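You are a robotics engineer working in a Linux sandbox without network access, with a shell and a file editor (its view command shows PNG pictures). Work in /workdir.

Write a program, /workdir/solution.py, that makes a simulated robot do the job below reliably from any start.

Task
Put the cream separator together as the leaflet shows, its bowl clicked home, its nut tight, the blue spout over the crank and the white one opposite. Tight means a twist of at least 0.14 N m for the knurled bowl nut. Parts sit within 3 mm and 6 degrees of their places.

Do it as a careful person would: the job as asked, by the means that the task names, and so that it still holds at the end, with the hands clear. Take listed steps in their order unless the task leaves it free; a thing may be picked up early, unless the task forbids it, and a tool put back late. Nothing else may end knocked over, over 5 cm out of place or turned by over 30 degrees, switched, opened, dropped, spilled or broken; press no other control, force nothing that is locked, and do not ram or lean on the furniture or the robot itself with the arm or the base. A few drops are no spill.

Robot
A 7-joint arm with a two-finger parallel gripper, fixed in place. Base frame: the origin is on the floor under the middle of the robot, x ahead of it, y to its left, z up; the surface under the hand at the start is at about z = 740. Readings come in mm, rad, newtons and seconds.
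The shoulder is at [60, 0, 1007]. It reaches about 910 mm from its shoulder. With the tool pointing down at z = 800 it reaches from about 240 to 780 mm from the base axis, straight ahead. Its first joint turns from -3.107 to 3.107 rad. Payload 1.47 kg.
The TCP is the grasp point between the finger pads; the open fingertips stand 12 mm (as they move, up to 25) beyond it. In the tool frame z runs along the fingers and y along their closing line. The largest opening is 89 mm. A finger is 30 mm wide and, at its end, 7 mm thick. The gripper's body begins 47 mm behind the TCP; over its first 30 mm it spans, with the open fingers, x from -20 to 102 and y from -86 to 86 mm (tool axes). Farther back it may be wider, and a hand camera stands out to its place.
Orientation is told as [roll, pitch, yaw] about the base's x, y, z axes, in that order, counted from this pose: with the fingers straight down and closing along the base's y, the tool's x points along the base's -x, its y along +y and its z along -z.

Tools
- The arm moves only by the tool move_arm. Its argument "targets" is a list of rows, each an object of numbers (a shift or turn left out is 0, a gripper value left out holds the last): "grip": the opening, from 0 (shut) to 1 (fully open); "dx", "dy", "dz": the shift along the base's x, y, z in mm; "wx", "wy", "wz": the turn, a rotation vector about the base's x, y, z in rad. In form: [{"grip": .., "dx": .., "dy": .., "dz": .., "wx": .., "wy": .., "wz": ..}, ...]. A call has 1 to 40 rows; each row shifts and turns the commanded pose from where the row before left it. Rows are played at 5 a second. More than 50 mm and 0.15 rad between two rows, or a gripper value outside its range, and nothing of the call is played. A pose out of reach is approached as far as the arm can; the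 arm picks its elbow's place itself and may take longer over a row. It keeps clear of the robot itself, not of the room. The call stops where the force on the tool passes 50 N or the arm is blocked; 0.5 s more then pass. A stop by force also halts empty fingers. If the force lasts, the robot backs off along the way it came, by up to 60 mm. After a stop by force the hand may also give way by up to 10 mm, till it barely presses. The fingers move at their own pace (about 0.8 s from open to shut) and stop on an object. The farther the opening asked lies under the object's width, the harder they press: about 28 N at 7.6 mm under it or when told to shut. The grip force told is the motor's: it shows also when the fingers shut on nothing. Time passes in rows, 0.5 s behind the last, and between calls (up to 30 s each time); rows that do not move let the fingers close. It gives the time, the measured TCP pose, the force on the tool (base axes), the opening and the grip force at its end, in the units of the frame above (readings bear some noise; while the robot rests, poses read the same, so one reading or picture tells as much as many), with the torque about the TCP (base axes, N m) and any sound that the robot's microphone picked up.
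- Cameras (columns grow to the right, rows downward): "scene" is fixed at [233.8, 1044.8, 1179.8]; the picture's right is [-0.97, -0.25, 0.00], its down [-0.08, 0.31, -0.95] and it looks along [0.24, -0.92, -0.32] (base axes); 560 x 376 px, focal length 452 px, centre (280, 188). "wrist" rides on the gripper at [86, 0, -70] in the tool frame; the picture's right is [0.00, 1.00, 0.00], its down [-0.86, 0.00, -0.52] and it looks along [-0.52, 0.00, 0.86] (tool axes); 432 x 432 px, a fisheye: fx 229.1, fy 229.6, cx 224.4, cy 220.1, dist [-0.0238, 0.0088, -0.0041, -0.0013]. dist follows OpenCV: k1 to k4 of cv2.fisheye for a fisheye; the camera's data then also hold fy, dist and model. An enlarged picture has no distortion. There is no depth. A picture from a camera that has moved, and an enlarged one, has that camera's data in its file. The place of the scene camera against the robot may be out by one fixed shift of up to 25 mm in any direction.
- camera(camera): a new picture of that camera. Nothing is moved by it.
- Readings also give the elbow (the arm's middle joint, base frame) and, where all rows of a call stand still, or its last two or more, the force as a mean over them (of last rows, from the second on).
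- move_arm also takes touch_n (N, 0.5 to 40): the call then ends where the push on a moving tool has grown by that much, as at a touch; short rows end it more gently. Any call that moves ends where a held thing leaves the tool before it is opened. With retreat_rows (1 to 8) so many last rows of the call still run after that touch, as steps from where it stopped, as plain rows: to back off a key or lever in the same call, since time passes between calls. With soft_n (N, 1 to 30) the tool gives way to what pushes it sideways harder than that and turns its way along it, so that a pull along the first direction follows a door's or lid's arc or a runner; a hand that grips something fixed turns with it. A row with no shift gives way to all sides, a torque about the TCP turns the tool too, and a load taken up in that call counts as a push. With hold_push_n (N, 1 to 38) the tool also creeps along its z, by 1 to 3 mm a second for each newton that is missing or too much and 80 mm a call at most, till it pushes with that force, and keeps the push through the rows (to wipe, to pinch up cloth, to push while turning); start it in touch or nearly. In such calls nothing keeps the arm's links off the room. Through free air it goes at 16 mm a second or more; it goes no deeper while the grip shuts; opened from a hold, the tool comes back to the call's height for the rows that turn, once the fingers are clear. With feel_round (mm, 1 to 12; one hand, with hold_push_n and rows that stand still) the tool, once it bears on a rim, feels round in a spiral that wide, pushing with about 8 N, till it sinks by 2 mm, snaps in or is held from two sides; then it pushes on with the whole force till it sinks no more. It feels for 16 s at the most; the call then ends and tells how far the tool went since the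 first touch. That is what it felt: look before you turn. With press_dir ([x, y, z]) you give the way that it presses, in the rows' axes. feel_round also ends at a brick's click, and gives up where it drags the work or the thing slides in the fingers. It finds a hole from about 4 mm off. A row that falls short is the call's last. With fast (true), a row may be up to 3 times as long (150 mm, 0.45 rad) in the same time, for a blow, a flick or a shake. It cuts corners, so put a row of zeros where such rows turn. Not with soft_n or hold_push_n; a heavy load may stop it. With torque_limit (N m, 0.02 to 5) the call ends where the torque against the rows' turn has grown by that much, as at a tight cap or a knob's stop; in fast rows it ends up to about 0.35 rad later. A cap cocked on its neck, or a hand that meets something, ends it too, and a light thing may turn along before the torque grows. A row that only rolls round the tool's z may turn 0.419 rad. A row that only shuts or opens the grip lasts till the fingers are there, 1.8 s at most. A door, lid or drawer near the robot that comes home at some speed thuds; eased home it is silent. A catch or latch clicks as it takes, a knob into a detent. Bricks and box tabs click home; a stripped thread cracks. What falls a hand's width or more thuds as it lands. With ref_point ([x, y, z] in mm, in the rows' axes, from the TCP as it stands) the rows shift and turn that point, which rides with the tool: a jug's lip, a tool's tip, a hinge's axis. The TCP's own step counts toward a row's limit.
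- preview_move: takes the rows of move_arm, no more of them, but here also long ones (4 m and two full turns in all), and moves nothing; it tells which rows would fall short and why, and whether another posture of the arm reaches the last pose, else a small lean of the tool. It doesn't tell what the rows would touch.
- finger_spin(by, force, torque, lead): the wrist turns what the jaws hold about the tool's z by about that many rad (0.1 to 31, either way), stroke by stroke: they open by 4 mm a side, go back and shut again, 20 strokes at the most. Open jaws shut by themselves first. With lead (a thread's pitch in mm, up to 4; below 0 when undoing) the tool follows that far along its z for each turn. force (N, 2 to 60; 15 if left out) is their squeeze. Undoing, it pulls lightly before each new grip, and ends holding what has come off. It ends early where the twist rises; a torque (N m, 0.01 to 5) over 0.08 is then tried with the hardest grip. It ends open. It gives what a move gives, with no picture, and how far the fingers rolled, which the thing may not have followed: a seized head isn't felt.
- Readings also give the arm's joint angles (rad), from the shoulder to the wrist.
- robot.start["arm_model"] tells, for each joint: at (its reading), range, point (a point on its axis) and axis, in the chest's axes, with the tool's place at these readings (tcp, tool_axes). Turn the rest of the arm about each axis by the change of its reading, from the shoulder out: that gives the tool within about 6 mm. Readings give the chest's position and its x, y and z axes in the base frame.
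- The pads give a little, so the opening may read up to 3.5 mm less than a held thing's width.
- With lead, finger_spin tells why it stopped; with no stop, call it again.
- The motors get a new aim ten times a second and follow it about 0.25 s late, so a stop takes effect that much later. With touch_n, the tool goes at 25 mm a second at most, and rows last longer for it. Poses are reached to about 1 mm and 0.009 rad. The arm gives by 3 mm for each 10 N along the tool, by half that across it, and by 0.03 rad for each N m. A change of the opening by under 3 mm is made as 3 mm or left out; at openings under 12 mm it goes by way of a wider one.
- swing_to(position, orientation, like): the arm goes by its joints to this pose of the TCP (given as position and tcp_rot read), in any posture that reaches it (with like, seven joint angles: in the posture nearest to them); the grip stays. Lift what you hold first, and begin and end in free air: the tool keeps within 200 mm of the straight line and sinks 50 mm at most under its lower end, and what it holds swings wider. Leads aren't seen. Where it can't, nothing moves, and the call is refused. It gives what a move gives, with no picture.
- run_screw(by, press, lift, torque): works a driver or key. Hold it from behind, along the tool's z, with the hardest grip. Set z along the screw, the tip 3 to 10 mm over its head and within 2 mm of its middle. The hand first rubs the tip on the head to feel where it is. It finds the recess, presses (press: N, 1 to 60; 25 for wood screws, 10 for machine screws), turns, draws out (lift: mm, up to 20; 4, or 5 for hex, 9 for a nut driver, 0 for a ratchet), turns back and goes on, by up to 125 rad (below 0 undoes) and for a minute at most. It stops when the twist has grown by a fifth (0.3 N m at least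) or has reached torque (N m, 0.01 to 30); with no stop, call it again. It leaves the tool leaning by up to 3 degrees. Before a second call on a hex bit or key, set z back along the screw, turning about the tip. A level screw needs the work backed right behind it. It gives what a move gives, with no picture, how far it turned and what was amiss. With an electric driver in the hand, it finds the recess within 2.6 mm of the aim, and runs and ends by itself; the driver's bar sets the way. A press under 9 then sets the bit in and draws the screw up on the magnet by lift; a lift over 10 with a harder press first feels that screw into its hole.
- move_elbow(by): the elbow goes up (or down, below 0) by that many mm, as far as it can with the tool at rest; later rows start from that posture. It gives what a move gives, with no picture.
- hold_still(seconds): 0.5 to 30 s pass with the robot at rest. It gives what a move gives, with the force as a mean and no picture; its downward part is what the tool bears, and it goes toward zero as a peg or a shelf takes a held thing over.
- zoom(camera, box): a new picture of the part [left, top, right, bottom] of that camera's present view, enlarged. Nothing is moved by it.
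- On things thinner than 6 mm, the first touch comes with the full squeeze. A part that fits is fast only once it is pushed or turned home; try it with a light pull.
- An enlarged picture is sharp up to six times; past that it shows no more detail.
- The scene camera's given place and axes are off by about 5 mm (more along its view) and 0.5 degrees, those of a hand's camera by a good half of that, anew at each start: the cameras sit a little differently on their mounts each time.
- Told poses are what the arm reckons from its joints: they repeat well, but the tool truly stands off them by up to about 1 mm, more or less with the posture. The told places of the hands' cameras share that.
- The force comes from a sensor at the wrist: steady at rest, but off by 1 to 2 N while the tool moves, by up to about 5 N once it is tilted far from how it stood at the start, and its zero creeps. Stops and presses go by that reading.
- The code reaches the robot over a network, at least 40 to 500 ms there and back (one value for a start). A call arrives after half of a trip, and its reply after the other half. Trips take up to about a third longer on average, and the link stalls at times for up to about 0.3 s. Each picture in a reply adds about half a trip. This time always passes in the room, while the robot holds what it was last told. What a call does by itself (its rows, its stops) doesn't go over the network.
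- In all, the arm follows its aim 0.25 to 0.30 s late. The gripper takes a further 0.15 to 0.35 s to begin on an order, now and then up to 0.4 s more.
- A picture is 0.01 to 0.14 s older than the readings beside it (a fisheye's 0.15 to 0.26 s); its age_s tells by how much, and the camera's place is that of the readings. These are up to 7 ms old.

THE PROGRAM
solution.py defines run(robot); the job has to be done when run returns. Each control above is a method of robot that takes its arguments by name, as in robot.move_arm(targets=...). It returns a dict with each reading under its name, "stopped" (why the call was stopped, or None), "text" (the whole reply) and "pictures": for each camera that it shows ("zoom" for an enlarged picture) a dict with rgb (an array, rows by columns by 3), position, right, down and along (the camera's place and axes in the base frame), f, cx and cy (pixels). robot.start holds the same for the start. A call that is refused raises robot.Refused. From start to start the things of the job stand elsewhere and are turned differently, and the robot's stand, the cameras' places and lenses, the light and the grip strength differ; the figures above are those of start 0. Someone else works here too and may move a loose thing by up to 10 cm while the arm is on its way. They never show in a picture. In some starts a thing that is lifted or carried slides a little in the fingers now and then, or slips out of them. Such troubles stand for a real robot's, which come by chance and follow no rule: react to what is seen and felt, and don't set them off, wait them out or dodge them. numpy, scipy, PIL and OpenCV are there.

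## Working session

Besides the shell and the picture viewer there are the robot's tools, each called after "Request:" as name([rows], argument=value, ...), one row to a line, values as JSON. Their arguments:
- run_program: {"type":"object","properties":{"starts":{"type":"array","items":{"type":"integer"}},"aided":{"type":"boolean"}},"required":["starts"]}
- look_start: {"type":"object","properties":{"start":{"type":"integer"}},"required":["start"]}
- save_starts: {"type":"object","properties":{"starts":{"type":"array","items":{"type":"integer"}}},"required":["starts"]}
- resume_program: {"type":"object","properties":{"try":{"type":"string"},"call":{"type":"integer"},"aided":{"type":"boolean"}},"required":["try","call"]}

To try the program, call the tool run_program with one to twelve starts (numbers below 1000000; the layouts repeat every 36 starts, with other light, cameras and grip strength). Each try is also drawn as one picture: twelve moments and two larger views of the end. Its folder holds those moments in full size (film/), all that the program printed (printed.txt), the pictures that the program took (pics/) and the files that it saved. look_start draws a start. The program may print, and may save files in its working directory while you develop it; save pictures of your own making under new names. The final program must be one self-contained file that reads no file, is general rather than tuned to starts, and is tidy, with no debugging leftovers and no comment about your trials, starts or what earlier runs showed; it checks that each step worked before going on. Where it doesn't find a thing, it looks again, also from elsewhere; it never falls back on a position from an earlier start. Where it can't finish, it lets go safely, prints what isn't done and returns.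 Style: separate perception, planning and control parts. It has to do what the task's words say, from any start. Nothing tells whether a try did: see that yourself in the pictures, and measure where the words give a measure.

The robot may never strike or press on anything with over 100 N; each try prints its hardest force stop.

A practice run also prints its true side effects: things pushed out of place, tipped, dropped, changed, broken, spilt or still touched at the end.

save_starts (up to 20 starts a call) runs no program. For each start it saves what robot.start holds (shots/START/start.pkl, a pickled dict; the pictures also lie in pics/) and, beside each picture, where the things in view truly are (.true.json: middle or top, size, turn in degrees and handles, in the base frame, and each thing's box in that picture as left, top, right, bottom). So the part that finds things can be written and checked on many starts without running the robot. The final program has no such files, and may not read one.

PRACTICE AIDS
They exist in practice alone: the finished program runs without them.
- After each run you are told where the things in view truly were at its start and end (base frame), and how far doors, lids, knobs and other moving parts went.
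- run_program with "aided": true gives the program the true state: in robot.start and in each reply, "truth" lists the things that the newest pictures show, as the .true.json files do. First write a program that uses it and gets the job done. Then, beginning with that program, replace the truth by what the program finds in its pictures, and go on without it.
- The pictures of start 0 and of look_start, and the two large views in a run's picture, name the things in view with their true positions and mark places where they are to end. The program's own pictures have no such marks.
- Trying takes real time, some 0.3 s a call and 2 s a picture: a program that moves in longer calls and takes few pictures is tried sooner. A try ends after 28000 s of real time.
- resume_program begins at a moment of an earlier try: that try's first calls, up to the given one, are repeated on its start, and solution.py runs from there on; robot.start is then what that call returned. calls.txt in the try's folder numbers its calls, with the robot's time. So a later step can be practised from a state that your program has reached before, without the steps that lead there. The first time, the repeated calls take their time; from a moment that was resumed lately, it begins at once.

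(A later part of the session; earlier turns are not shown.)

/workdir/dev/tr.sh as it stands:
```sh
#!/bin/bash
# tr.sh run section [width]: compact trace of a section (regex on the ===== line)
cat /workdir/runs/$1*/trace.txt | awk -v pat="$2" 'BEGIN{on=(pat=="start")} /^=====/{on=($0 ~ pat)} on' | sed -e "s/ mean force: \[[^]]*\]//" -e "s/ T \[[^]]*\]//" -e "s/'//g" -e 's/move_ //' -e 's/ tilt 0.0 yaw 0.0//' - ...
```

```bash
cd /workdir; for a in "041_start8 0.base" "041_start8 blue" "041_start9 12.nut" "041_start9 carrier"; do set -- $a; dev/tr.sh $1 $2 200 | grep -B4 -A12 "LOST" | grep -vE "^ #[0-9]+ (hold)" | sed -e 's/ F \[[^]]*\]//' | cut -c1-190; echo; done
```

```text
 #45 {touch_n: 15, d: [0.0, 0.0, 25.0]} t95 [355.7, 176.9, 809.9] gap 18.1 27.9 
 #46 {d: [0.0, 0.0, 35.0]} t96 [355.0, 176.4, 845.0] gap 18.1 28.3 
p19 HELD base d [ 0.1  -0.94 -0.82] w [ 0.06 -0.05 -0.  ] share 0.85 world [354.98 176.48 800.48] tilt 0.1 yaw 0.1
 #48 {d: [0.0, 0.0, 115.5]} t99 [355.9, 176.2, 960.9] gap 0.0 22.1 the held thing left the tool; the commanded pose is now the measured one
! LOST base [355.9 176.2 960.9] [set_on, lower_onto, bring_over, travel, move, check_hold] call 48
 #49 swing {} t101 [431.6, 173.9, 1060.2] gap 0.0 22.3 
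 #50 {d: [0.0, 0.0, 0.0], g: 88.8} t103 [431.4, 174.2, 1059.8] gap 88.7 0.0
p20  #52 swing {} t105 [389.6, 244.4, 1059.9] gap 88.7 0.0 
p21 SURVEY {base: 1} -> base [369 160   0] t0 0.41
GRASP base heading 0.48 (out 0.48) tip 0.00 side 0
 #54 swing {} t109 [368.3, 159.9, 927.4] gap 88.7 0.1 
 #55 {d: [0.0, 0.0, 0.0], g: 39.8} t111 [369.4, 160.5, 927.8] gap 39.5 0.0
 #56 {d: [0.0, 0.0, -25.1]} t112 [368.8, 160.0, 902.8] gap 39.5 0.1 
p22 SEE base [368.36 160.19 740.  ] moved [-0.64  0.19  0.  ] share 0.82
 #58 {d: [-0.6, 0.2, -43.0]} t114 [368.5, 160.5, 860.3] gap 39.5 0.1 
 #59 {touch_n: 4, d: [0.0, 0.0, -75.0]} t118 [368.0, 160.4, 784.9] gap 39.5 0.1 
p23 SEE base [368.66 160.27 740.  ] moved [0.3  0.09 0.  ] share 0.83

 #479 {touch_n: 15, d: [0.0, 0.0, 25.0]} t921 [323.8, -367.8, 811.2] gap 6.1 27.4 
 #480 {d: [0.0, 0.0, 35.0]} t922 [323.8, -367.5, 846.2] gap 6.1 27.2 
p133 HELD blue spout d [ 0.17 -1.17 -0.29] w [ 0.2  -0.18 -0.73] share 0.83 world [ 371.42 -390.63  799.8 ] tilt 0.4 yaw 83.4
 #482 {d: [0.0, 0.0, 183.9]} t926 [323.6, -367.5, 1030.9] gap 0.0 22.6 heard: thud | the held thing left the tool; the commanded pose is now the measured one
! LOST blue spout [ 323.6 -367.5 1030.9] [set_on, lower_onto, bring_over, travel, move, check_hold] call 482
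 #483 swing {} t929 [264.3, -355.8, 1060.5] gap 0.0 22.9 
 #484 {d: [0.0, 0.0, 0.0], g: 88.8} t931 [264.4, -355.7, 1060.6] gap 88.7 0.0
p134  #486 swing {} t933 [331.3, -307.9, 1060.6] gap 88.7 0.1 
p135 SURVEY {blue spout: 1} -> blue spout [ 372 -391    0] t0 0.65
GRASP blue spout heading 0.85 (out -0.90) tip 0.00 side 1
 #488 swing {} t938 [331.1, -355.7, 995.8] gap 88.7 0.1 
 #489 {d: [0.0, 0.0, 0.0], g: 13.0} t940 [331.3, -355.3, 995.9] gap 13.1 0.1
 #490 {d: [0.0, 0.0, -142.7]} t942 [331.2, -355.3, 853.3] gap 13.1 0.1 
p136 SEE blue spout [ 372.54 -391.32  740.  ] tilt 0.0 yaw 81.7 moved [ 0.14 -0.08  0.  ] share 0.80
 #492 {d: [0.1, -0.1, -43.0]} t944 [331.8, -355.3, 809.6] gap 13.1 0.1 
 #493 {touch_n: 4, d: [0.0, 0.0, -24.2]} t946 [331.6, -356.1, 785.6] gap 13.1 0.1 
p137 SEE blue spout [ 372.72 -391.47  740.  ] tilt 0.0 yaw 81.8 moved [ 0.18 -0.15  0.  ] share 0.82

 #433 {d: [0.0, 0.0, 35.0]} t747 [402.7, 671.4, 830.7] gap 31.4 27.9 
p119 HELD nut d [ 1.02 -0.6  -1.11] w [ 0.34 -0.06  0.6 ] share 0.74 world [402.26 672.58 799.3 ] tilt 0.1 yaw -0.5
 #435 {d: [0.0, 0.0, 67.9]} t750 [402.6, 671.8, 899.0] gap 31.4 27.4 
 #436 {d: [-7.5, -146.5, 113.1]} t752 [396.0, 524.8, 1012.1] gap 0.0 22.2 heard: thud | the held thing left the tool; the commanded pose is now the measured one
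! LOST nut [ 396.   524.8 1012.1] [set_on, lower_onto, bring_over, travel, move, check_hold] call 436
 #437 {d: [-1.7, -2.6, 0.0]} t754 [394.6, 522.8, 1011.7] gap 0.0 22.3 
 #438 swing {} t757 [385.0, 410.2, 1059.9] gap 0.0 22.9 
 #439 {d: [0.0, 0.0, 0.0], g: 88.8} t759 [384.9, 410.3, 1059.7] gap 88.8 0.0
p120  #441 swing {} t763 [297.4, 465.6, 1059.8] gap 88.8 0.1 
p121 SURVEY {nut: 1} -> nut [399 513   0] t0 0.48
GRASP nut heading 0.99 (out 0.99) tip 0.00 side 0
 #443 swing {} t766 [357.6, 450.8, 992.9] gap 88.8 0.0 
 #444 {d: [0.0, 0.0, 0.0], g: 45.4} t768 [357.7, 450.7, 992.9] gap 45.1 0.1
 #445 {d: [41.3, 62.5, 0.0]} t770 [398.6, 512.3, 993.0] gap 45.1 0.0 
 #446 {d: [0.0, 0.0, -159.2]} t772 [398.4, 512.8, 833.7] gap 45.1 0.1 
p122 SEE nut [398.56 513.28 740.  ] moved [-0.44  0.28  0.  ] share 0.57
 #448 {d: [-0.4, 0.3, -43.0]} t774 [398.3, 513.2, 791.6] gap 45.1 0.1 

 #120 {d: [-0.0, -0.4, -43.0]} t226 [701.6, 460.9, 825.3] gap 40.3 0.1 
 #121 {touch_n: 4, d: [0.0, 0.0, -38.0]} t228 [701.7, 461.1, 786.2] gap 40.3 0.0 
p36 SEE carrier [705.99 464.64 740.  ] moved [0. 0. 0.] share 0.00
 #123 {d: [0.0, 0.0, 81.0]} t231 [701.5, 461.2, 866.9] gap 40.3 0.0 
! LOST carrier [705.99 464.64 740.  ] [set_on, pick_up, reach_round, see] call 123
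 #124 {d: [0.0, 0.0, 130.7]} t233 [701.3, 461.7, 997.7] gap 40.3 0.0 
 #125 {d: [-138.3, -99.4, 0.0]} t235 [563.3, 361.3, 998.6] gap 40.3 0.1 
 #126 swing {} t236 [597.1, 309.4, 1060.3] gap 40.3 0.0 
 #127 {d: [0.0, 0.0, 0.0], g: 88.8} t239 [597.0, 310.1, 1059.9] gap 88.8 0.0
 #128 {d: [8.7, 5.0, 0.0]} t240 [605.7, 315.3, 1060.2] gap 88.8 0.1 
p37  #130 {d: [-8.7, -5.0, 0.0]} t242 [597.3, 309.9, 1059.4] gap 88.8 0.0 
 #131 swing {} t244 [524.3, 410.8, 1059.4] gap 88.8 0.1 
 #132 {d: [7.5, 6.6, 0.0]} t245 [531.8, 416.6, 1060.0] gap 88.8 0.0 
p38 SURVEY {carrier: 1} -> carrier [798 452   0] t0 0.35
GRASP carrier heading 0.55 (out 0.55) tip 0.75 side 0
 #134 {d: [-7.5, -6.6, 0.0]} t248 [524.4, 410.5, 1059.5] gap 88.8 0.0 
 #135 swing {} t250 [588.7, 323.3, 1000.3] gap 88.8 0.1 
```

```bash
cd /workdir && ls && wc -l dev/src/*.py
```

```text
dev
pics
runs
shots
solution.py
start0
   99 dev/src/10_geometry.py
  217 dev/src/20_models.py
  282 dev/src/30_vision.py
  171 dev/src/40_survey.py
  182 dev/src/45_closeup.py
  226 dev/src/50_planning.py
  112 dev/src/60_control.py
  218 dev/src/70_handling.py
  230 dev/src/80_job.py
 1737 total
```

```bash
cd /workdir && cat dev/src/10_geometry.py dev/src/20_models.py
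```

```text
import math
import time
from collections import Counter, namedtuple

import cv2
import numpy as np
from scipy.spatial.transform import Rotation

# ======================================================================== geometry
# Lengths are in mm, angles in rad, forces in N; places are in the robot's base frame.

UP = np.array([0.0, 0.0, 1.0])
TOOL_DOWN = np.diag([-1.0, 1.0, -1.0])


def turn(vector):
    return Rotation.from_rotvec(vector).as_matrix()


def turn_vector(matrix):
    return Rotation.from_matrix(matrix).as_rotvec()


def unit(v):
    return v / np.maximum(np.linalg.norm(v, axis=-1, keepdims=True), 1e-9)


def level(angle):
    """The horizontal unit vector of this bearing."""
    return np.array([math.cos(angle), math.sin(angle), 0.0])


def bearing(v):
    return math.atan2(v[1], v[0])


def wrap(angle):
    return (angle + math.pi) % (2 * math.pi) - math.pi


def apart(a, b):
    """The horizontal distance between two places."""
    return math.hypot(a[0] - b[0], a[1] - b[1])


def turn_onto(a, b):
    """The least rotation that brings the unit vector a onto b."""
    axis = np.cross(a, b)
    if np.linalg.norm(axis) < 1e-9 and a @ b < 0:
        axis = np.cross(a, [0.6, 0.8, 0.0])
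    return turn(unit(axis) * math.atan2(np.linalg.norm(np.cross(a, b)), a @ b))


def lattice(xs, ys, zs):
    """All points with these coordinates."""
    return np.stack(np.meshgrid(xs, ys, zs), -1).reshape(-1, 3).astype(float)


class Pose:
    """A rigid placement: the origin p and the axes R (as columns)."""

    def __init__(self, p, R=None):
        self.p = np.array(p, float)
        self.R = np.eye(3) if R is None else np.array(R, float)

    def __matmul__(self, other):
        return Pose(self.p + self.R @ other.p, self.R @ other.R)

    def inverse(self):
        return Pose(-self.R.T @ self.p, self.R.T)

    def apply(self, points):
        return np.asarray(points, float) @ self.R.T + self.p

    def shifted(self, by):
        return Pose(self.p + by, self.R)

    def turned(self, rotation):
        """The same place with the axes turned by a rotation of the base frame."""
        return Pose(self.p, rotation @ self.R)

    @property
    def axis(self):
        return self.R[:, 2]

    @property
    def tilt(self):
        return math.acos(np.clip(self.R[2, 2], -1, 1))


def tool_axes(heading):
    """The tool pointing down, with its x (the camera's side) along this bearing."""
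    return turn(UP * (heading + math.pi)) @ TOOL_DOWN


def lean(toward, angle):
    """The rotation that swings downward fingers toward this bearing."""
    return turn(-angle * level(toward + math.pi / 2))


# ======================================================================== the things

class Shape:
    """A turned part. Its profile runs from the foot up the outside and down the inside, as rows
    (radius, height, whether that rim shows as an edge, colour of the face that follows).
    Attachments are other shapes fixed to it, each with its pose."""

    def __init__(self, rows, attachments=()):
        self.profile = np.array([row[:2] for row in rows] + [rows[0][:2]], float)
        self.rims = [i for i, row in enumerate(rows) if row[2]]
        self.colours = [row[3] for row in rows]
        self.attachments = attachments
        self.radius, self.height = self.profile.max(0)

    def hides(self, points, eye):
        """Which points the part itself hides from the eye (all in the part's frame)."""
        start, along = self.profile[:-1], np.diff(self.profile, axis=0)
        length = np.linalg.norm(along, axis=1)
        along = along / length[:, None]
        nr, nz = along[:, 1] + 1e-4, -along[:, 0]
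        p, d = points[:, None], unit(eye - points)[:, None]
        h = nr * start[:, 0] + nz * (start[:, 1] - p[..., 2])
        a = nr ** 2 * (d[..., :2] ** 2).sum(-1) - (nz * d[..., 2]) ** 2 + 1e-18
        b = nr ** 2 * (p[..., :2] * d[..., :2]).sum(-1) + h * nz * d[..., 2]
        c = nr ** 2 * (p[..., :2] ** 2).sum(-1) - h ** 2
        root = np.sqrt(np.maximum(b * b - a * c, 0))
        hidden = np.zeros(len(points), bool)
        for t in ((root - b) / a, (-root - b) / a):
            hit = p + t[..., None] * d
            r, z = np.hypot(hit[..., 0], hit[..., 1]) - start[:, 0], hit[..., 2] - start[:, 1]
            s = r * along[:, 0] + z * along[:, 1]
            hidden |= ((t > 0.8) & (s >= 0) & (s <= length) & (np.abs(r * nr + z * nz) < 0.02)).any(1)
        return hidden

    def edges(self, eye, step):
        """Points and tangents along the rims and the side outlines that the eye sees."""
        points, tangents = [np.zeros((0, 3))], [np.zeros((0, 3))]
        for r, z in self.profile[self.rims]:
            a = np.linspace(0, 2 * math.pi, int(np.clip(2 * math.pi * r / step, 16, 180 / step)), endpoint=False)
            points.append(np.c_[r * np.cos(a), r * np.sin(a), np.full(len(a), z)])
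            tangents.append(np.c_[-np.sin(a), np.cos(a), 0 * a])
        for (r0, z0), (r1, z1) in zip(self.profile[:-1], self.profile[1:]):
            if z1 - z0 < 5 or min(r0, r1) == 0:
                continue
            cosine = (r0 + (eye[2] - z0) * (r1 - r0) / (z1 - z0)) / max(math.hypot(eye[0], eye[1]), 1e-6)
            if abs(cosine) < 0.9:
                count = int(np.clip((z1 - z0) / step * math.hypot(*unit(eye)[:2]), 1, 24))
                share = (np.arange(count)[:, None] + 0.5) / count
                for side in (-1, 1):
                    out = level(bearing(eye) + side * math.acos(cosine))
                    low, high = r0 * out + z0 * UP, r1 * out + z1 * UP
                    points.append(low + share * (high - low))
                    tangents.append(np.tile(unit(high - low), (count, 1)))
        for shape, pose in self.attachments:
            p, t = shape.edges(pose.inverse().apply(eye), step)
            points.append(pose.apply(p))
            tangents.append(t @ pose.R.T)
        points, tangents = np.vstack(points), np.vstack(tangents)
        seen = ~self.hides(points, eye)
        return points[seen], tangents[seen]

    def patches(self, eye):
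        """Points spread over the coloured faces that the eye sees, by colour."""
        found = {}
        for (r0, z0), (r1, z1), colour in zip(self.profile[:-1], self.profile[1:], self.colours):
            if colour:
                i = np.arange(12)
                share = 0.2 + 0.6 * i / 11
                r = r0 + share * (r1 - r0)
                points = np.c_[r * np.cos(2.4 * i), r * np.sin(2.4 * i), z0 + share * (z1 - z0)]
                found.setdefault(colour, []).append(points)
        for shape, pose in self.attachments:
            for colour, points in shape.patches(pose.inverse().apply(eye)).items():
                found.setdefault(colour, []).append(pose.apply(points))
        found = {colour: np.vstack(points) for colour, points in found.items()}
        found = {colour: points[~self.hides(points, eye)] for colour, points in found.items()}
        return {colour: points for colour, points in found.items() if len(points)}

    def distance(self, points):
        """How far points (in the part's frame) lie from the part; below zero inside it."""
        start, along = self.profile[:-1], np.diff(self.profile, axis=0)
        offset = np.c_[np.hypot(points[:, 0], points[:, 1]), points[:, 2]][:, None] - start
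        share = np.clip((offset * along).sum(2) / (along ** 2).sum(1), 0, 1)
        distance = np.linalg.norm(offset - share[..., None] * along, axis=2).min(1)
        across = offset[..., 1] / (along[:, 1] + 1e-9)
        crossings = ((across >= 0) & (across < 1) & (across * along[:, 0] > offset[..., 0])).sum(1)
        distance = np.where(crossings % 2, -distance, distance)
        for shape, pose in self.attachments:
            distance = np.minimum(distance, shape.distance(pose.inverse().apply(points)))
        return distance

    def skin(self):
        """Points spread over the part's rims."""
        a = np.linspace(0, 2 * math.pi, 16, endpoint=False)
        points = [np.c_[r * np.cos(a), r * np.sin(a), np.full(16, z)] for r, z in self.profile[:-1] if r > 0]
        return np.vstack(points + [pose.apply(shape.skin()) for shape, pose in self.attachments])

    def lowest(self, R):
        """How far the part reaches under its origin when it is turned by R."""
        r, z = self.profile.T
        return float(np.max(r * math.hypot(R[2, 0], R[2, 1]) - z * R[2, 2]))


class Block:
    """A box that stands on its origin, as an obstacle."""

    def __init__(self, length, width, height):
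        self.half = np.array([length, width, height]) / 2

    def distance(self, points):
        beyond = np.abs(points - UP * self.half[2]) - self.half
        return np.linalg.norm(np.maximum(beyond, 0), axis=1) + np.minimum(beyond.max(1), 0)


def rod(start, end, radii, colour):
    """An attachment: a plain rod between two points of a part."""
    start, end = np.array(start, float), np.array(end, float)
    length = float(np.linalg.norm(end - start))
    shape = Shape([(0, 0, 0, None), (radii[0], 0, 0, colour), (radii[1], length, 0, None), (0, length, 0, None)])
    return shape, Pose(start, turn_onto(UP, unit(end - start)))


BOLT = Shape([(0, 0, 0, None), (4.5, 0, 0, None), (4.5, 1.5, 1, "steel"), (0, 1.5, 0, None)])
BODY_ROWS = [(0, 0, 0, None), (45, 0, 0, None), (45, 10, 0, None), (33, 30, 0, None), (33, 90, 0, None), (56, 107.5, 0, "red"),
             (56, 135, 1, None), (53.3, 135, 1, None), (52, 134, 0, "red"), (52, 115, 0, "red"), (11, 115, 0, None),
             (11, 123, 1, None), (5, 123, 0, None), (5, 139, 1, None), (3, 141, 1, None), (0, 141, 0, None)]
WHITE_ROWS = [(50, 0, 0, None), (51, 7.5, 0, None), (56, 7.5, 1, "white"), (56, 45.7, 1, "white"), (53, 46, 0, None),
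              (51.9, 44.6, 1, None), (52, 29, 0, None), (48, 29, 0, "white"), (31.1, 47.4, 1, None),
              (31, 45, 0, None), (46, 27, 0, None), (46, 0, 0, None)]
BLUE_ROWS = [(50, 0, 0, None), (51, 7.5, 0, None), (56, 7.5, 1, "blue"), (56.1, 33, 1, None), (53.2, 33.2, 1, None),
             (52, 32, 1, "blue"), (52, 12, 0, None), (48, 12, 0, "blue"), (23.3, 29.4, 1, None), (23.2, 27, 0, None),
             (46, 10, 0, None), (46, 0, 0, None)]

SHAPES = {
    "body": Shape(BODY_ROWS),
    "base": Shape([(5.3, 0, 0, None), (36, 0, 1, None), (36, 10, 1, "steel"), (29.5, 10, 0, None),
                   (29.5, 14, 1, "steel"), (9, 14, 0, None), (9, 66, 1, None), (8, 67, 1, None), (4, 67, 0, None),
                   (4, 82, 0, None), (3, 83, 1, None), (0, 83, 0, None), (0, 19, 0, None), (5.3, 19, 0, None)]),
    "ring": Shape([(35, 0, 1, None), (35, 3, 1, "orange"), (30.1, 3, 1, None), (30.1, 0, 0, None)]),
    "carrier": Shape([(26, 0, 0, None), (26, 2.5, 1, "steel"), (16.5, 12, 1, "steel"), (12.5, 12, 0, None),
                      (12.5, 41.5, 0, None), (11.2, 44, 1, None), (9.5, 44, 1, None), (9.5, 0, 0, None)]),
    "disc": Shape([(27, 0, 0, None), (27, 1.5, 1, "steel"), (16.5, 12, 1, "steel"), (13.9, 12, 1, None),
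                   (13.2, 11.2, 0, None), (13.2, 9.5, 0, None), (16, 9.5, 0, None), (25.5, 0, 0, None)]),
    "top disc": Shape([(27, 0, 0, None), (27, 1.5, 1, "brass"), (16.5, 12, 1, None), (15.5, 12, 0, "brass"),
                       (15.5, 25, 1, None), (13.1, 25, 1, None), (13.1, 9.5, 0, None), (16, 9.5, 0, None),
                       (25.5, 0, 0, None)]),
    "hood": Shape([(34, 0, 1, None), (34, 31.6, 1, "steel"), (19.4, 46.1, 1, None), (19.4, 57.1, 1, "steel"),
                   (9.6, 57.1, 1, None), (9.6, 52, 0, None), (17, 52, 0, None), (17, 45, 0, None), (31, 31, 0, None),
                   (31, 0, 0, None)]),
    "nut": Shape([(12, 0, 0, None), (12, 2.5, 0, None), (15.7, 2.5, 1, "brass"), (15.7, 14.5, 1, "brass"),
                  (4.25, 14.5, 1, None), (4.25, 0, 0, None)]),
    "white spout": Shape(WHITE_ROWS),
    "blue spout": Shape(BLUE_ROWS),
    "chamber": Shape([(50, 0, 0, None), (51, 7, 0, None), (56, 7, 0, None), (56, 10.2, 1, "steel"),
                      (43.8, 10.2, 0, None), (43.8, 47.2, 1, None), (41, 47.2, 1, None), (40, 46.2, 1, None),
                      (40, 23.2, 0, "steel"), (2.7, 23.2, 1, None), (2.7, 20, 0, None), (46, 7, 0, None)]),
    "float": Shape([(0, 0, 0, None), (30, 0, 0, None), (35, 2, 0, None), (35, 6.2, 1, "brass"), (6.5, 9, 0, None),
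                    (6.5, 20.2, 1, None), (5.5, 21.2, 1, None), (0, 21.2, 0, None)]),
    "tank": Shape([(7, 0, 0, None), (39, 0, 0, None), (39, 8, 0, None), (46, 9, 0, None), (72.6, 39.2, 1, None),
                   (79.3, 87, 1, None), (77.5, 88, 0, None), (75, 88, 1, "steel"), (69, 40, 0, "steel"),
                   (44, 12, 1, None), (10.9, 12, 0, None), (10.9, 32, 1, None), (7.9, 32, 1, None), (7, 30, 0, None)]),
    "plug": Shape([(0, 0, 0, None), (4.5, 0, 0, None), (5.8, 2, 1, None), (5.8, 22, 0, "brass"), (5.8, 88, 0, None),
                   (10.8, 88, 1, "black"), (10.8, 100.7, 1, None), (8, 105, 0, "black"), (0, 105, 0, None)]),
}

# The same things with what shows how they are turned: the crank and the tubes lie along their x.
MARKED = {
    "body": Shape(BODY_ROWS, [(BOLT, Pose([x, y, 9.5])) for x in (-56, 56) for y in (-46, 46)]
                  + [rod((58, 0, 65), (84, 0, 65), (8, 8), "black")]),
    "white spout": Shape(WHITE_ROWS, [rod((58, 0, 36), (124, 0, 34), (9, 7), "white")]),
    "blue spout": Shape(BLUE_ROWS, [rod((58, 0, 20), (124, 0, 15), (8, 6), "blue")]),
}

# The same things with all that the hand has to keep clear of.
OUTLINES = dict(MARKED, body=Shape(BODY_ROWS, [(Block(140, 116, 11), Pose([0, 0, 0])),
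                                               (Block(56, 60, 100), Pose([32, 0, 0])),
                                               (Block(30, 20, 76), Pose([72, 0, 0])),
                                               (Block(50, 28, 32), Pose([108, 0, 0]))]))

# The ring on the round block that fills it; four ribs of that block bear the ring.
RING_ON_STAND = Shape([(0, -12, 0, None), (27, -12, 0, None), (27, 3, 0, None), (0, 3, 0, None)],
                      [(SHAPES["ring"], Pose([0, 0, 0]))])
STAND = Shape([(0, 0, 0, None), (35, 0, 0, None), (35, 12, 0, None), (27, 15, 0, None), (0, 15, 0, None)])

# How high over the table a part's foot is while it waits on its peg or stand.
REST_HEIGHT = {"ring": 12.0, "disc": 25.0, "top disc": 25.0, "plug": 12.0}
TABLE_Z = 740.0

# The parts in the leaflet's order.
ORDER = (["base", "ring", "carrier"] + ["disc"] * 7
         + ["top disc", "hood", "nut", "white spout", "blue spout", "chamber", "float", "tank", "plug"])

# Where a part belongs: the height of its foot over the table when it is home and when it first meets
# a close fit on its way down, its tube's turn from the crank, and how proud it stands till it is made fast.
Seat = namedtuple("Seat", "home entry turn proud", defaults=(0.0, 0.0))
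SEATS = {
    "base": Seat(123.0, 141, proud=1.7),
    "ring": Seat(133.2, 140),
    "carrier": Seat(137.2, 190),
    "disc": Seat(140.0, 172),
    "top disc": Seat(160.8, 172),
    "hood": Seat(136.2, 143),
    "nut": Seat(194.0, 206, proud=8.2),
    "white spout": Seat(127.8, 136, turn=math.pi),
    "blue spout": Seat(166.0, 174),
    "chamber": Seat(192.0, 200),
    "float": Seat(214.7, 239),
    "tank": Seat(231.0, 239),
    "plug": Seat(243.2, 263),
}
DISC_PITCH = 3.0
THREAD_PITCH = 1.25


def model_of(kind):
    return MARKED.get(kind, SHAPES[kind])
```

```bash
cd /workdir && cat dev/src/30_vision.py
```

```text
# ======================================================================== perception: pictures and fits

MOUNT = Pose([86.0, 0.0, -70.0], Rotation.from_matrix(
    np.array([[0, 1, 0], [-0.8555, 0, -0.5178], [-0.5178, 0, 0.8555]]).T).as_matrix())


def finger_reach(gap):
    """How far the fingertips stand beyond the TCP; they swing forward as they shut."""
    return math.sqrt(55.0 ** 2 - (gap / 2 - 9.0) ** 2) - 30.0


def sample(image, uv, method=cv2.INTER_LINEAR):
    flat = np.clip(uv.reshape(-1, 2), -9, 9999)
    block = np.zeros((len(flat) // 256 + 1, 256, 2), np.float32)
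    block.reshape(-1, 2)[:len(flat)] = flat
    values = cv2.remap(image, block, None, method, borderMode=cv2.BORDER_REPLICATE)
    return values.reshape(-1, *image.shape[2:])[:len(flat)].reshape(uv.shape[:-1] + image.shape[2:])


def ramp(values, low, high):
    return np.clip((values - low) / (high - low), 0, 1)


class Rig:
    """What is known of the wrist camera: the fixed offset of its told poses from the arm's,
    how it really sits on its mount, and how the table's wood looks to it."""

    def __init__(self):
        self.offset = np.zeros(6)
        self.seat = Pose([0, 0, 0])
        self.woods = []

    def mount_pose(self, told):
        return Pose(told.p - self.offset[:3], turn(-self.offset[3:]) @ told.R)


class Picture:
    """An undistorted picture of the wrist camera (whose x is right, y down and z along)."""

    def __init__(self, data, rig, tool, gap):
        self.rgb, self.rig, self.gap = np.asarray(data["rgb"]), rig, gap
        self.f, self.centre = data["f"], np.array([data["cx"], data["cy"]]) - 0.5
        axes = np.array([data["right"], data["down"], data["along"]], float).T
        self.told = Pose(data["position"], Rotation.from_matrix(axes).as_matrix())
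        expected = tool @ MOUNT
        self.offset = np.r_[self.told.p - expected.p, turn_vector(self.told.R @ expected.R.T)]
        self.place()
        self.tone = cv2.GaussianBlur(np.sqrt(self.rgb.astype(np.float32) + 8), (0, 0), 0.9)
        self.cache = {}

    def place(self):
        """Sets the camera's and the tool's pose by the rig's present calibration."""
        mount = self.rig.mount_pose(self.told)
        self.camera, self.tool = mount @ self.rig.seat, mount @ MOUNT.inverse()

    def project(self, points, camera=None):
        camera = camera or self.camera
        local = (points - camera.p) @ camera.R
        return self.centre + self.f * local[..., :2] / np.maximum(local[..., 2:], 1e-3)

    def normals(self, points, tangents):
        along = unit(self.project(points + 0.1 * tangents) - self.project(points))
        return np.stack([-along[..., 1], along[..., 0]], -1)

    def scale(self, point):
        """Pixels for each mm at this place."""
        return self.f / max((point - self.camera.p) @ self.camera.axis, 1.0)

    def finger_depths(self):
        """For each pixel, how far along the view a finger is met."""
        if "fingers" not in self.cache:
            rows, columns = np.mgrid[:self.rgb.shape[0]:2, :self.rgb.shape[1]:2]
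            camera = self.tool.inverse() @ self.camera
            rays = np.dstack([(np.dstack([columns, rows]) - self.centre) / self.f, np.ones(rows.shape)]) @ camera.R.T
            tip, half, depths = finger_reach(self.gap), self.gap / 2, np.full(rows.shape, 1e4, np.float32)
            for side in (-1, 1):
                for outer, end in ((half + 9, tip + 0.5), (half + 24, tip - 30)):
                    a = (np.array([-16, side * (half - 0.3), -60]) - camera.p) / (rays + 1e-9)
                    b = (np.array([16, side * outer, end]) - camera.p) / (rays + 1e-9)
                    enter = np.minimum(a, b).max(-1)
                    depths = np.where(enter < np.maximum(a, b).min(-1), np.minimum(enter, depths), depths)
            depths = cv2.resize(cv2.erode(depths.astype(np.float32), np.ones((2, 2))), self.rgb.shape[1::-1],
                                interpolation=cv2.INTER_NEAREST)
            self.cache["fingers"] = np.pad(depths[4:-4, 4:-4], 4)
        return self.cache["fingers"]

    def shows(self, points):
        """Which points lie inside the picture and not behind a finger."""
        depth = (points - self.camera.p) @ self.camera.axis
        return (depth > 10) & (depth < sample(self.finger_depths(), self.project(points), cv2.INTER_NEAREST))

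    def probe(self, image, points, shifts):
        """An image's values at the points (columns) under each of the shifts (rows), and which are in view."""
        own, moved = np.float32((points - self.camera.p) @ self.camera.R), np.float32(shifts @ self.camera.R)
        x, y, depth = (np.add.outer(moved[:, k], own[:, k]) for k in range(3))
        scale = np.float32(self.f) / np.maximum(depth, np.float32(10))
        u, v = x * scale + np.float32(self.centre[0]), y * scale + np.float32(self.centre[1])
        seen = (depth > 10) & (depth < cv2.remap(self.finger_depths(), u, v, cv2.INTER_NEAREST))
        return cv2.remap(image, u, v, cv2.INTER_LINEAR), seen

    def grain(self, blur):
        """Where thin edges lie and how they run (as cos and sin of twice their normal's angle)."""
        blur = round(max(blur, 1.0) * 2) / 2
        if "edges" not in self.cache:
            gx, gy = cv2.Sobel(self.tone, -1, 1, 0) / 8, cv2.Sobel(self.tone, -1, 0, 1) / 8
            field = np.dstack([(gx * gx - gy * gy).sum(2), (2 * gx * gy).sum(2)])
            power = np.linalg.norm(field, axis=2) + 1e-9
            ridge = (power / cv2.dilate(power, np.ones((3, 3)))) ** 2
            self.cache["edges"] = field * (ridge / (power + 0.15 ** 2))[..., None]
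        if blur not in self.cache:
            self.cache[blur] = cv2.GaussianBlur(self.cache["edges"], (0, 0), blur) * (1.6 * blur)
        return self.cache[blur]

    def tints(self):
        """Each pixel's log ratios red/green and blue/green, and its log brightness."""
        if "tints" not in self.cache:
            light = np.log(cv2.GaussianBlur(self.rgb.astype(np.float32), (0, 0), 1.0) + 6)
            self.cache["tints"] = np.dstack([light[..., 0] - light[..., 1], light[..., 2] - light[..., 1],
                                             light.max(2)])
        return self.cache["tints"]

    def colour(self, name):
        """How well each pixel goes with a named colour (0 to 1), judged against the table's wood."""
        if name not in self.cache:
            red, blue, light = np.moveaxis(self.tints() - np.median(self.rig.woods, axis=0), 2, 0)
            neutral = ramp(blue - red, 0.08, 0.2) * ramp(blue - red, 1.0, 0.75)
            rules = {
                "steel": lambda: neutral * ramp(light, -1.9, -1.5),
                "white": lambda: neutral * ramp(light, -0.35, -0.1),
                "black": lambda: ramp(light, -0.7, -1.1) * ramp(blue - red, -0.2, 0.0),
                "blue": lambda: ramp(blue - red, 0.7, 1.0),
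                "brass": lambda: ramp(blue, -0.35, -0.6) * ramp(red + 0.8 * blue, 0.2, 0.0),
                "orange": lambda: ramp(red, 0.3, 0.5) * ramp(blue, -0.05, -0.2) * ramp(red + 0.8 * blue, -0.1, 0.1),
                "red": lambda: ramp(red, 0.2, 0.4) * ramp(blue, -0.15, 0.05),
                "wood": lambda: ramp(blue - red, 0.2, 0.1) * ramp(np.abs(red + 0.8 * blue), 0.2, 0.1),
            }
            self.cache[name] = rules[name]().astype(np.float32)
        return self.cache[name]

    def nearest_edges(self, points, tangents, spread):
        """For each model point: the likeliest edge point across it, the normal, and how clear that edge is."""
        uv, normal = self.project(points), self.normals(points, tangents)
        along = normal[:, ::-1] * [1, -1]
        steps = np.arange(-int(2.5 * spread + 3), int(2.5 * spread + 3) + 1)
        line = uv[:, None] + steps[:, None] * normal[:, None]
        tone = sum(sample(self.tone, line + k * along[:, None]) for k in (-2, 0, 2)) / 3
        slope = np.linalg.norm(tone[:, 2:] - tone[:, :-2], axis=2) / 2
        middle = slope[:, 1:-1]
        worth = ((middle >= slope[:, :-2]) & (middle > slope[:, 2:])) * middle / (middle + 0.15)
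        worth = worth * np.exp(-0.5 * (steps[2:-2] / spread) ** 2)
        best = worth.argmax(1)
        a, b, c = (slope[np.arange(len(best)), best + k] for k in range(3))
        offset = steps[best + 2] + np.clip(0.5 * (a - c) / np.minimum(a - 2 * b + c, -1e-6), -0.5, 0.5)
        return uv + offset[:, None] * normal, normal, (worth.max(1) > 0) * b ** 2 / (b ** 2 + 0.1 ** 2)


def edge_model(shape, pose, picture, step):
    """The edges of a part at this pose that its own body does not hide, in the base frame."""
    points, tangents = shape.edges(pose.inverse().apply(picture.camera.p), step)
    return pose.apply(points), tangents @ pose.R.T


def match(shape, pose, shifts, pictures, tolerance):
    """For each shift of the pose: how well the part's edges and its colours agree with the pictures,
    and how many pictures' worth of it is in view."""
    edge, colour, edge_count, colour_count = np.zeros((4, len(shifts)))
    for picture in pictures:
        if not picture.shows(pose.apply([0, 0, shape.height / 2]) + shifts).any() and len(pictures) > 1:
            continue
        points, tangents = edge_model(shape, pose, picture, max(3.0, 2.5 * tolerance))
        if len(points) < 10:
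            continue
        nx, ny = np.float32(picture.normals(points, tangents).T)
        grain, seen = picture.probe(picture.grain(tolerance * picture.scale(pose.p)), points, shifts)
        agreement = np.clip(grain[..., 0] * (nx * nx - ny * ny) + grain[..., 1] * 2 * nx * ny, -1, 1)
        edge += (agreement * seen).mean(1)
        edge_count += seen.mean(1)
        patches = shape.patches(pose.inverse().apply(picture.camera.p))
        for name, spots in patches.items():
            likeness, seen = picture.probe(picture.colour(name), pose.apply(spots), shifts)
            colour += (likeness * seen).mean(1) / len(patches)
            colour_count += seen.mean(1) / len(patches)
    colour = np.where(colour_count > 0.05, colour / np.maximum(colour_count, 0.05), 0.5)
    return edge / np.maximum(edge_count, 0.8), colour, edge_count


def square(reach, step):
    """Horizontal shifts on a grid."""
    line = np.arange(-reach, reach + step / 2, step)
    return np.stack(np.meshgrid(line, line, [0.0]), -1).reshape(-1, 3)


def best_shift(shape, pose, shifts, pictures, tolerance):
    """The best of the shifted poses, and its score."""
    edge, colour, _ = match(shape, pose, shifts, pictures, tolerance)
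    score = edge * (0.25 + 0.75 * colour)
    return pose.shifted(shifts[score.argmax()]), float(score.max())


def solve_edges(residuals, weights, x, slack, scale):
    """One robust step for parameters x that are expected within their slack of zero."""
    free = np.flatnonzero(slack)
    r = residuals(x)
    jacobian = np.array([(residuals(x + np.eye(len(x))[k] * slack[k] * 1e-3) - r) * 1e3 for k in free]).T
    step = np.zeros(len(free))
    for _ in range(6):
        w = weights / (1 + ((r + jacobian @ step) / scale) ** 2) / (2 * scale) ** 2
        step = -np.linalg.solve(jacobian.T @ (jacobian * w[:, None]) + np.eye(len(free)),
                                jacobian.T @ (w * r) + x[free] / slack[free])
    x = x.copy()
    x[free] += step * slack[free]
    return x


def observe(shape, pose, picture, spread):
    """Model points (in the part's frame) with the picture's edges that are nearest to them."""
    points, tangents = edge_model(shape, pose, picture, 1.5)
    seen = picture.shows(points)
    points, tangents = points[seen], tangents[seen]
    return (pose.inverse().apply(points),) + picture.nearest_edges(points, tangents, spread)


def fit(shape, pose, pictures, slack, reach=1.5):
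    """Refines a pose on the pictures' edges. Slack holds how far it may be off (three shifts, three turns);
    reach is how far edges are looked for. Gives the pose and the share of the edges that were found."""
    slack, pivot = np.array(slack, float), pose.apply([0, 0, shape.height / 2])

    def moved(x):
        rotation = turn(x[3:])
        return Pose(pivot + x[:3] + rotation @ (pose.p - pivot), rotation @ pose.R)

    def residuals(x):
        at = moved(x)
        return np.concatenate([((picture.project(at.apply(local)) - found) * normal).sum(1)
                               for picture, (local, found, normal, _) in zip(pictures, seen)])

    x = np.zeros(6)
    widest = max(reach * np.median([picture.scale(pivot) for picture in pictures]), 2.0)
    for spread in np.geomspace(widest, 1.5, 5):
        seen = [observe(shape, moved(x), picture, spread) for picture in pictures]
        weights = np.concatenate([entry[3] for entry in seen])
        if len(weights) < 20:
            return pose, 0.0
        x = solve_edges(residuals, weights, x, slack, 0.5 * spread)
    return moved(x), float(np.mean(weights * np.exp(-0.5 * (residuals(x) / 1.3) ** 2)))


def calibrate(rig, shape, pose, pictures):
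    """Finds how the camera sits on its mount from pictures of one upright thing, taken from several sides.
    Gives that thing's pose and the share of its edges that were found."""
    rig.offset = np.mean([picture.offset for picture in pictures], axis=0)
    mounts = [rig.mount_pose(picture.told) for picture in pictures]
    slack = np.r_[20, 20, 0, 3, 3, 3, [0.005] * 3, [0.12] * (3 * len(pictures))]

    def cameras(x):
        seat = Pose(x[3:6], turn(x[6:9]))
        return [(mount @ seat).shifted(x[9 + 3 * k:12 + 3 * k]) for k, mount in enumerate(mounts)]

    def residuals(x):
        return np.concatenate([((picture.project(pose.apply(local) + x[:3], camera) - found) * normal).sum(1)
                               for picture, camera, (local, found, normal, _) in zip(pictures, cameras(x), seen)])

    x = np.zeros(len(slack))
    seen = []
    for picture in pictures:
        picture.place()
        starts = [best_shift(shape, pose.shifted(UP * rise), square(16, 1.0), [picture], 0.7)[0]
                  for rise in range(-15, 16, 3)]
        alone, _ = max((fit(shape, start, [picture], [5, 5, 5, 0, 0, 0]) for start in starts), key=lambda entry: entry[1])
        seen.append(observe(shape, alone, picture, 1.5))
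    for spread in (12, 4, 2, 1.5, 1.5):
        weights = np.concatenate([entry[3] for entry in seen])
        x = solve_edges(residuals, weights, x, slack, 0.5 * spread)
        if spread < 4:
            for picture, camera in zip(pictures, cameras(x)):
                picture.camera = camera
            seen = [observe(shape, pose.shifted(x[:3]), picture, spread) for picture in pictures]
    weights = np.concatenate([entry[3] for entry in seen])
    rig.seat = Pose(x[3:6], turn(x[6:9]))
    return pose.shifted(x[:3]), float(np.mean(weights * np.exp(-0.5 * (residuals(x) / 1.3) ** 2)))
```

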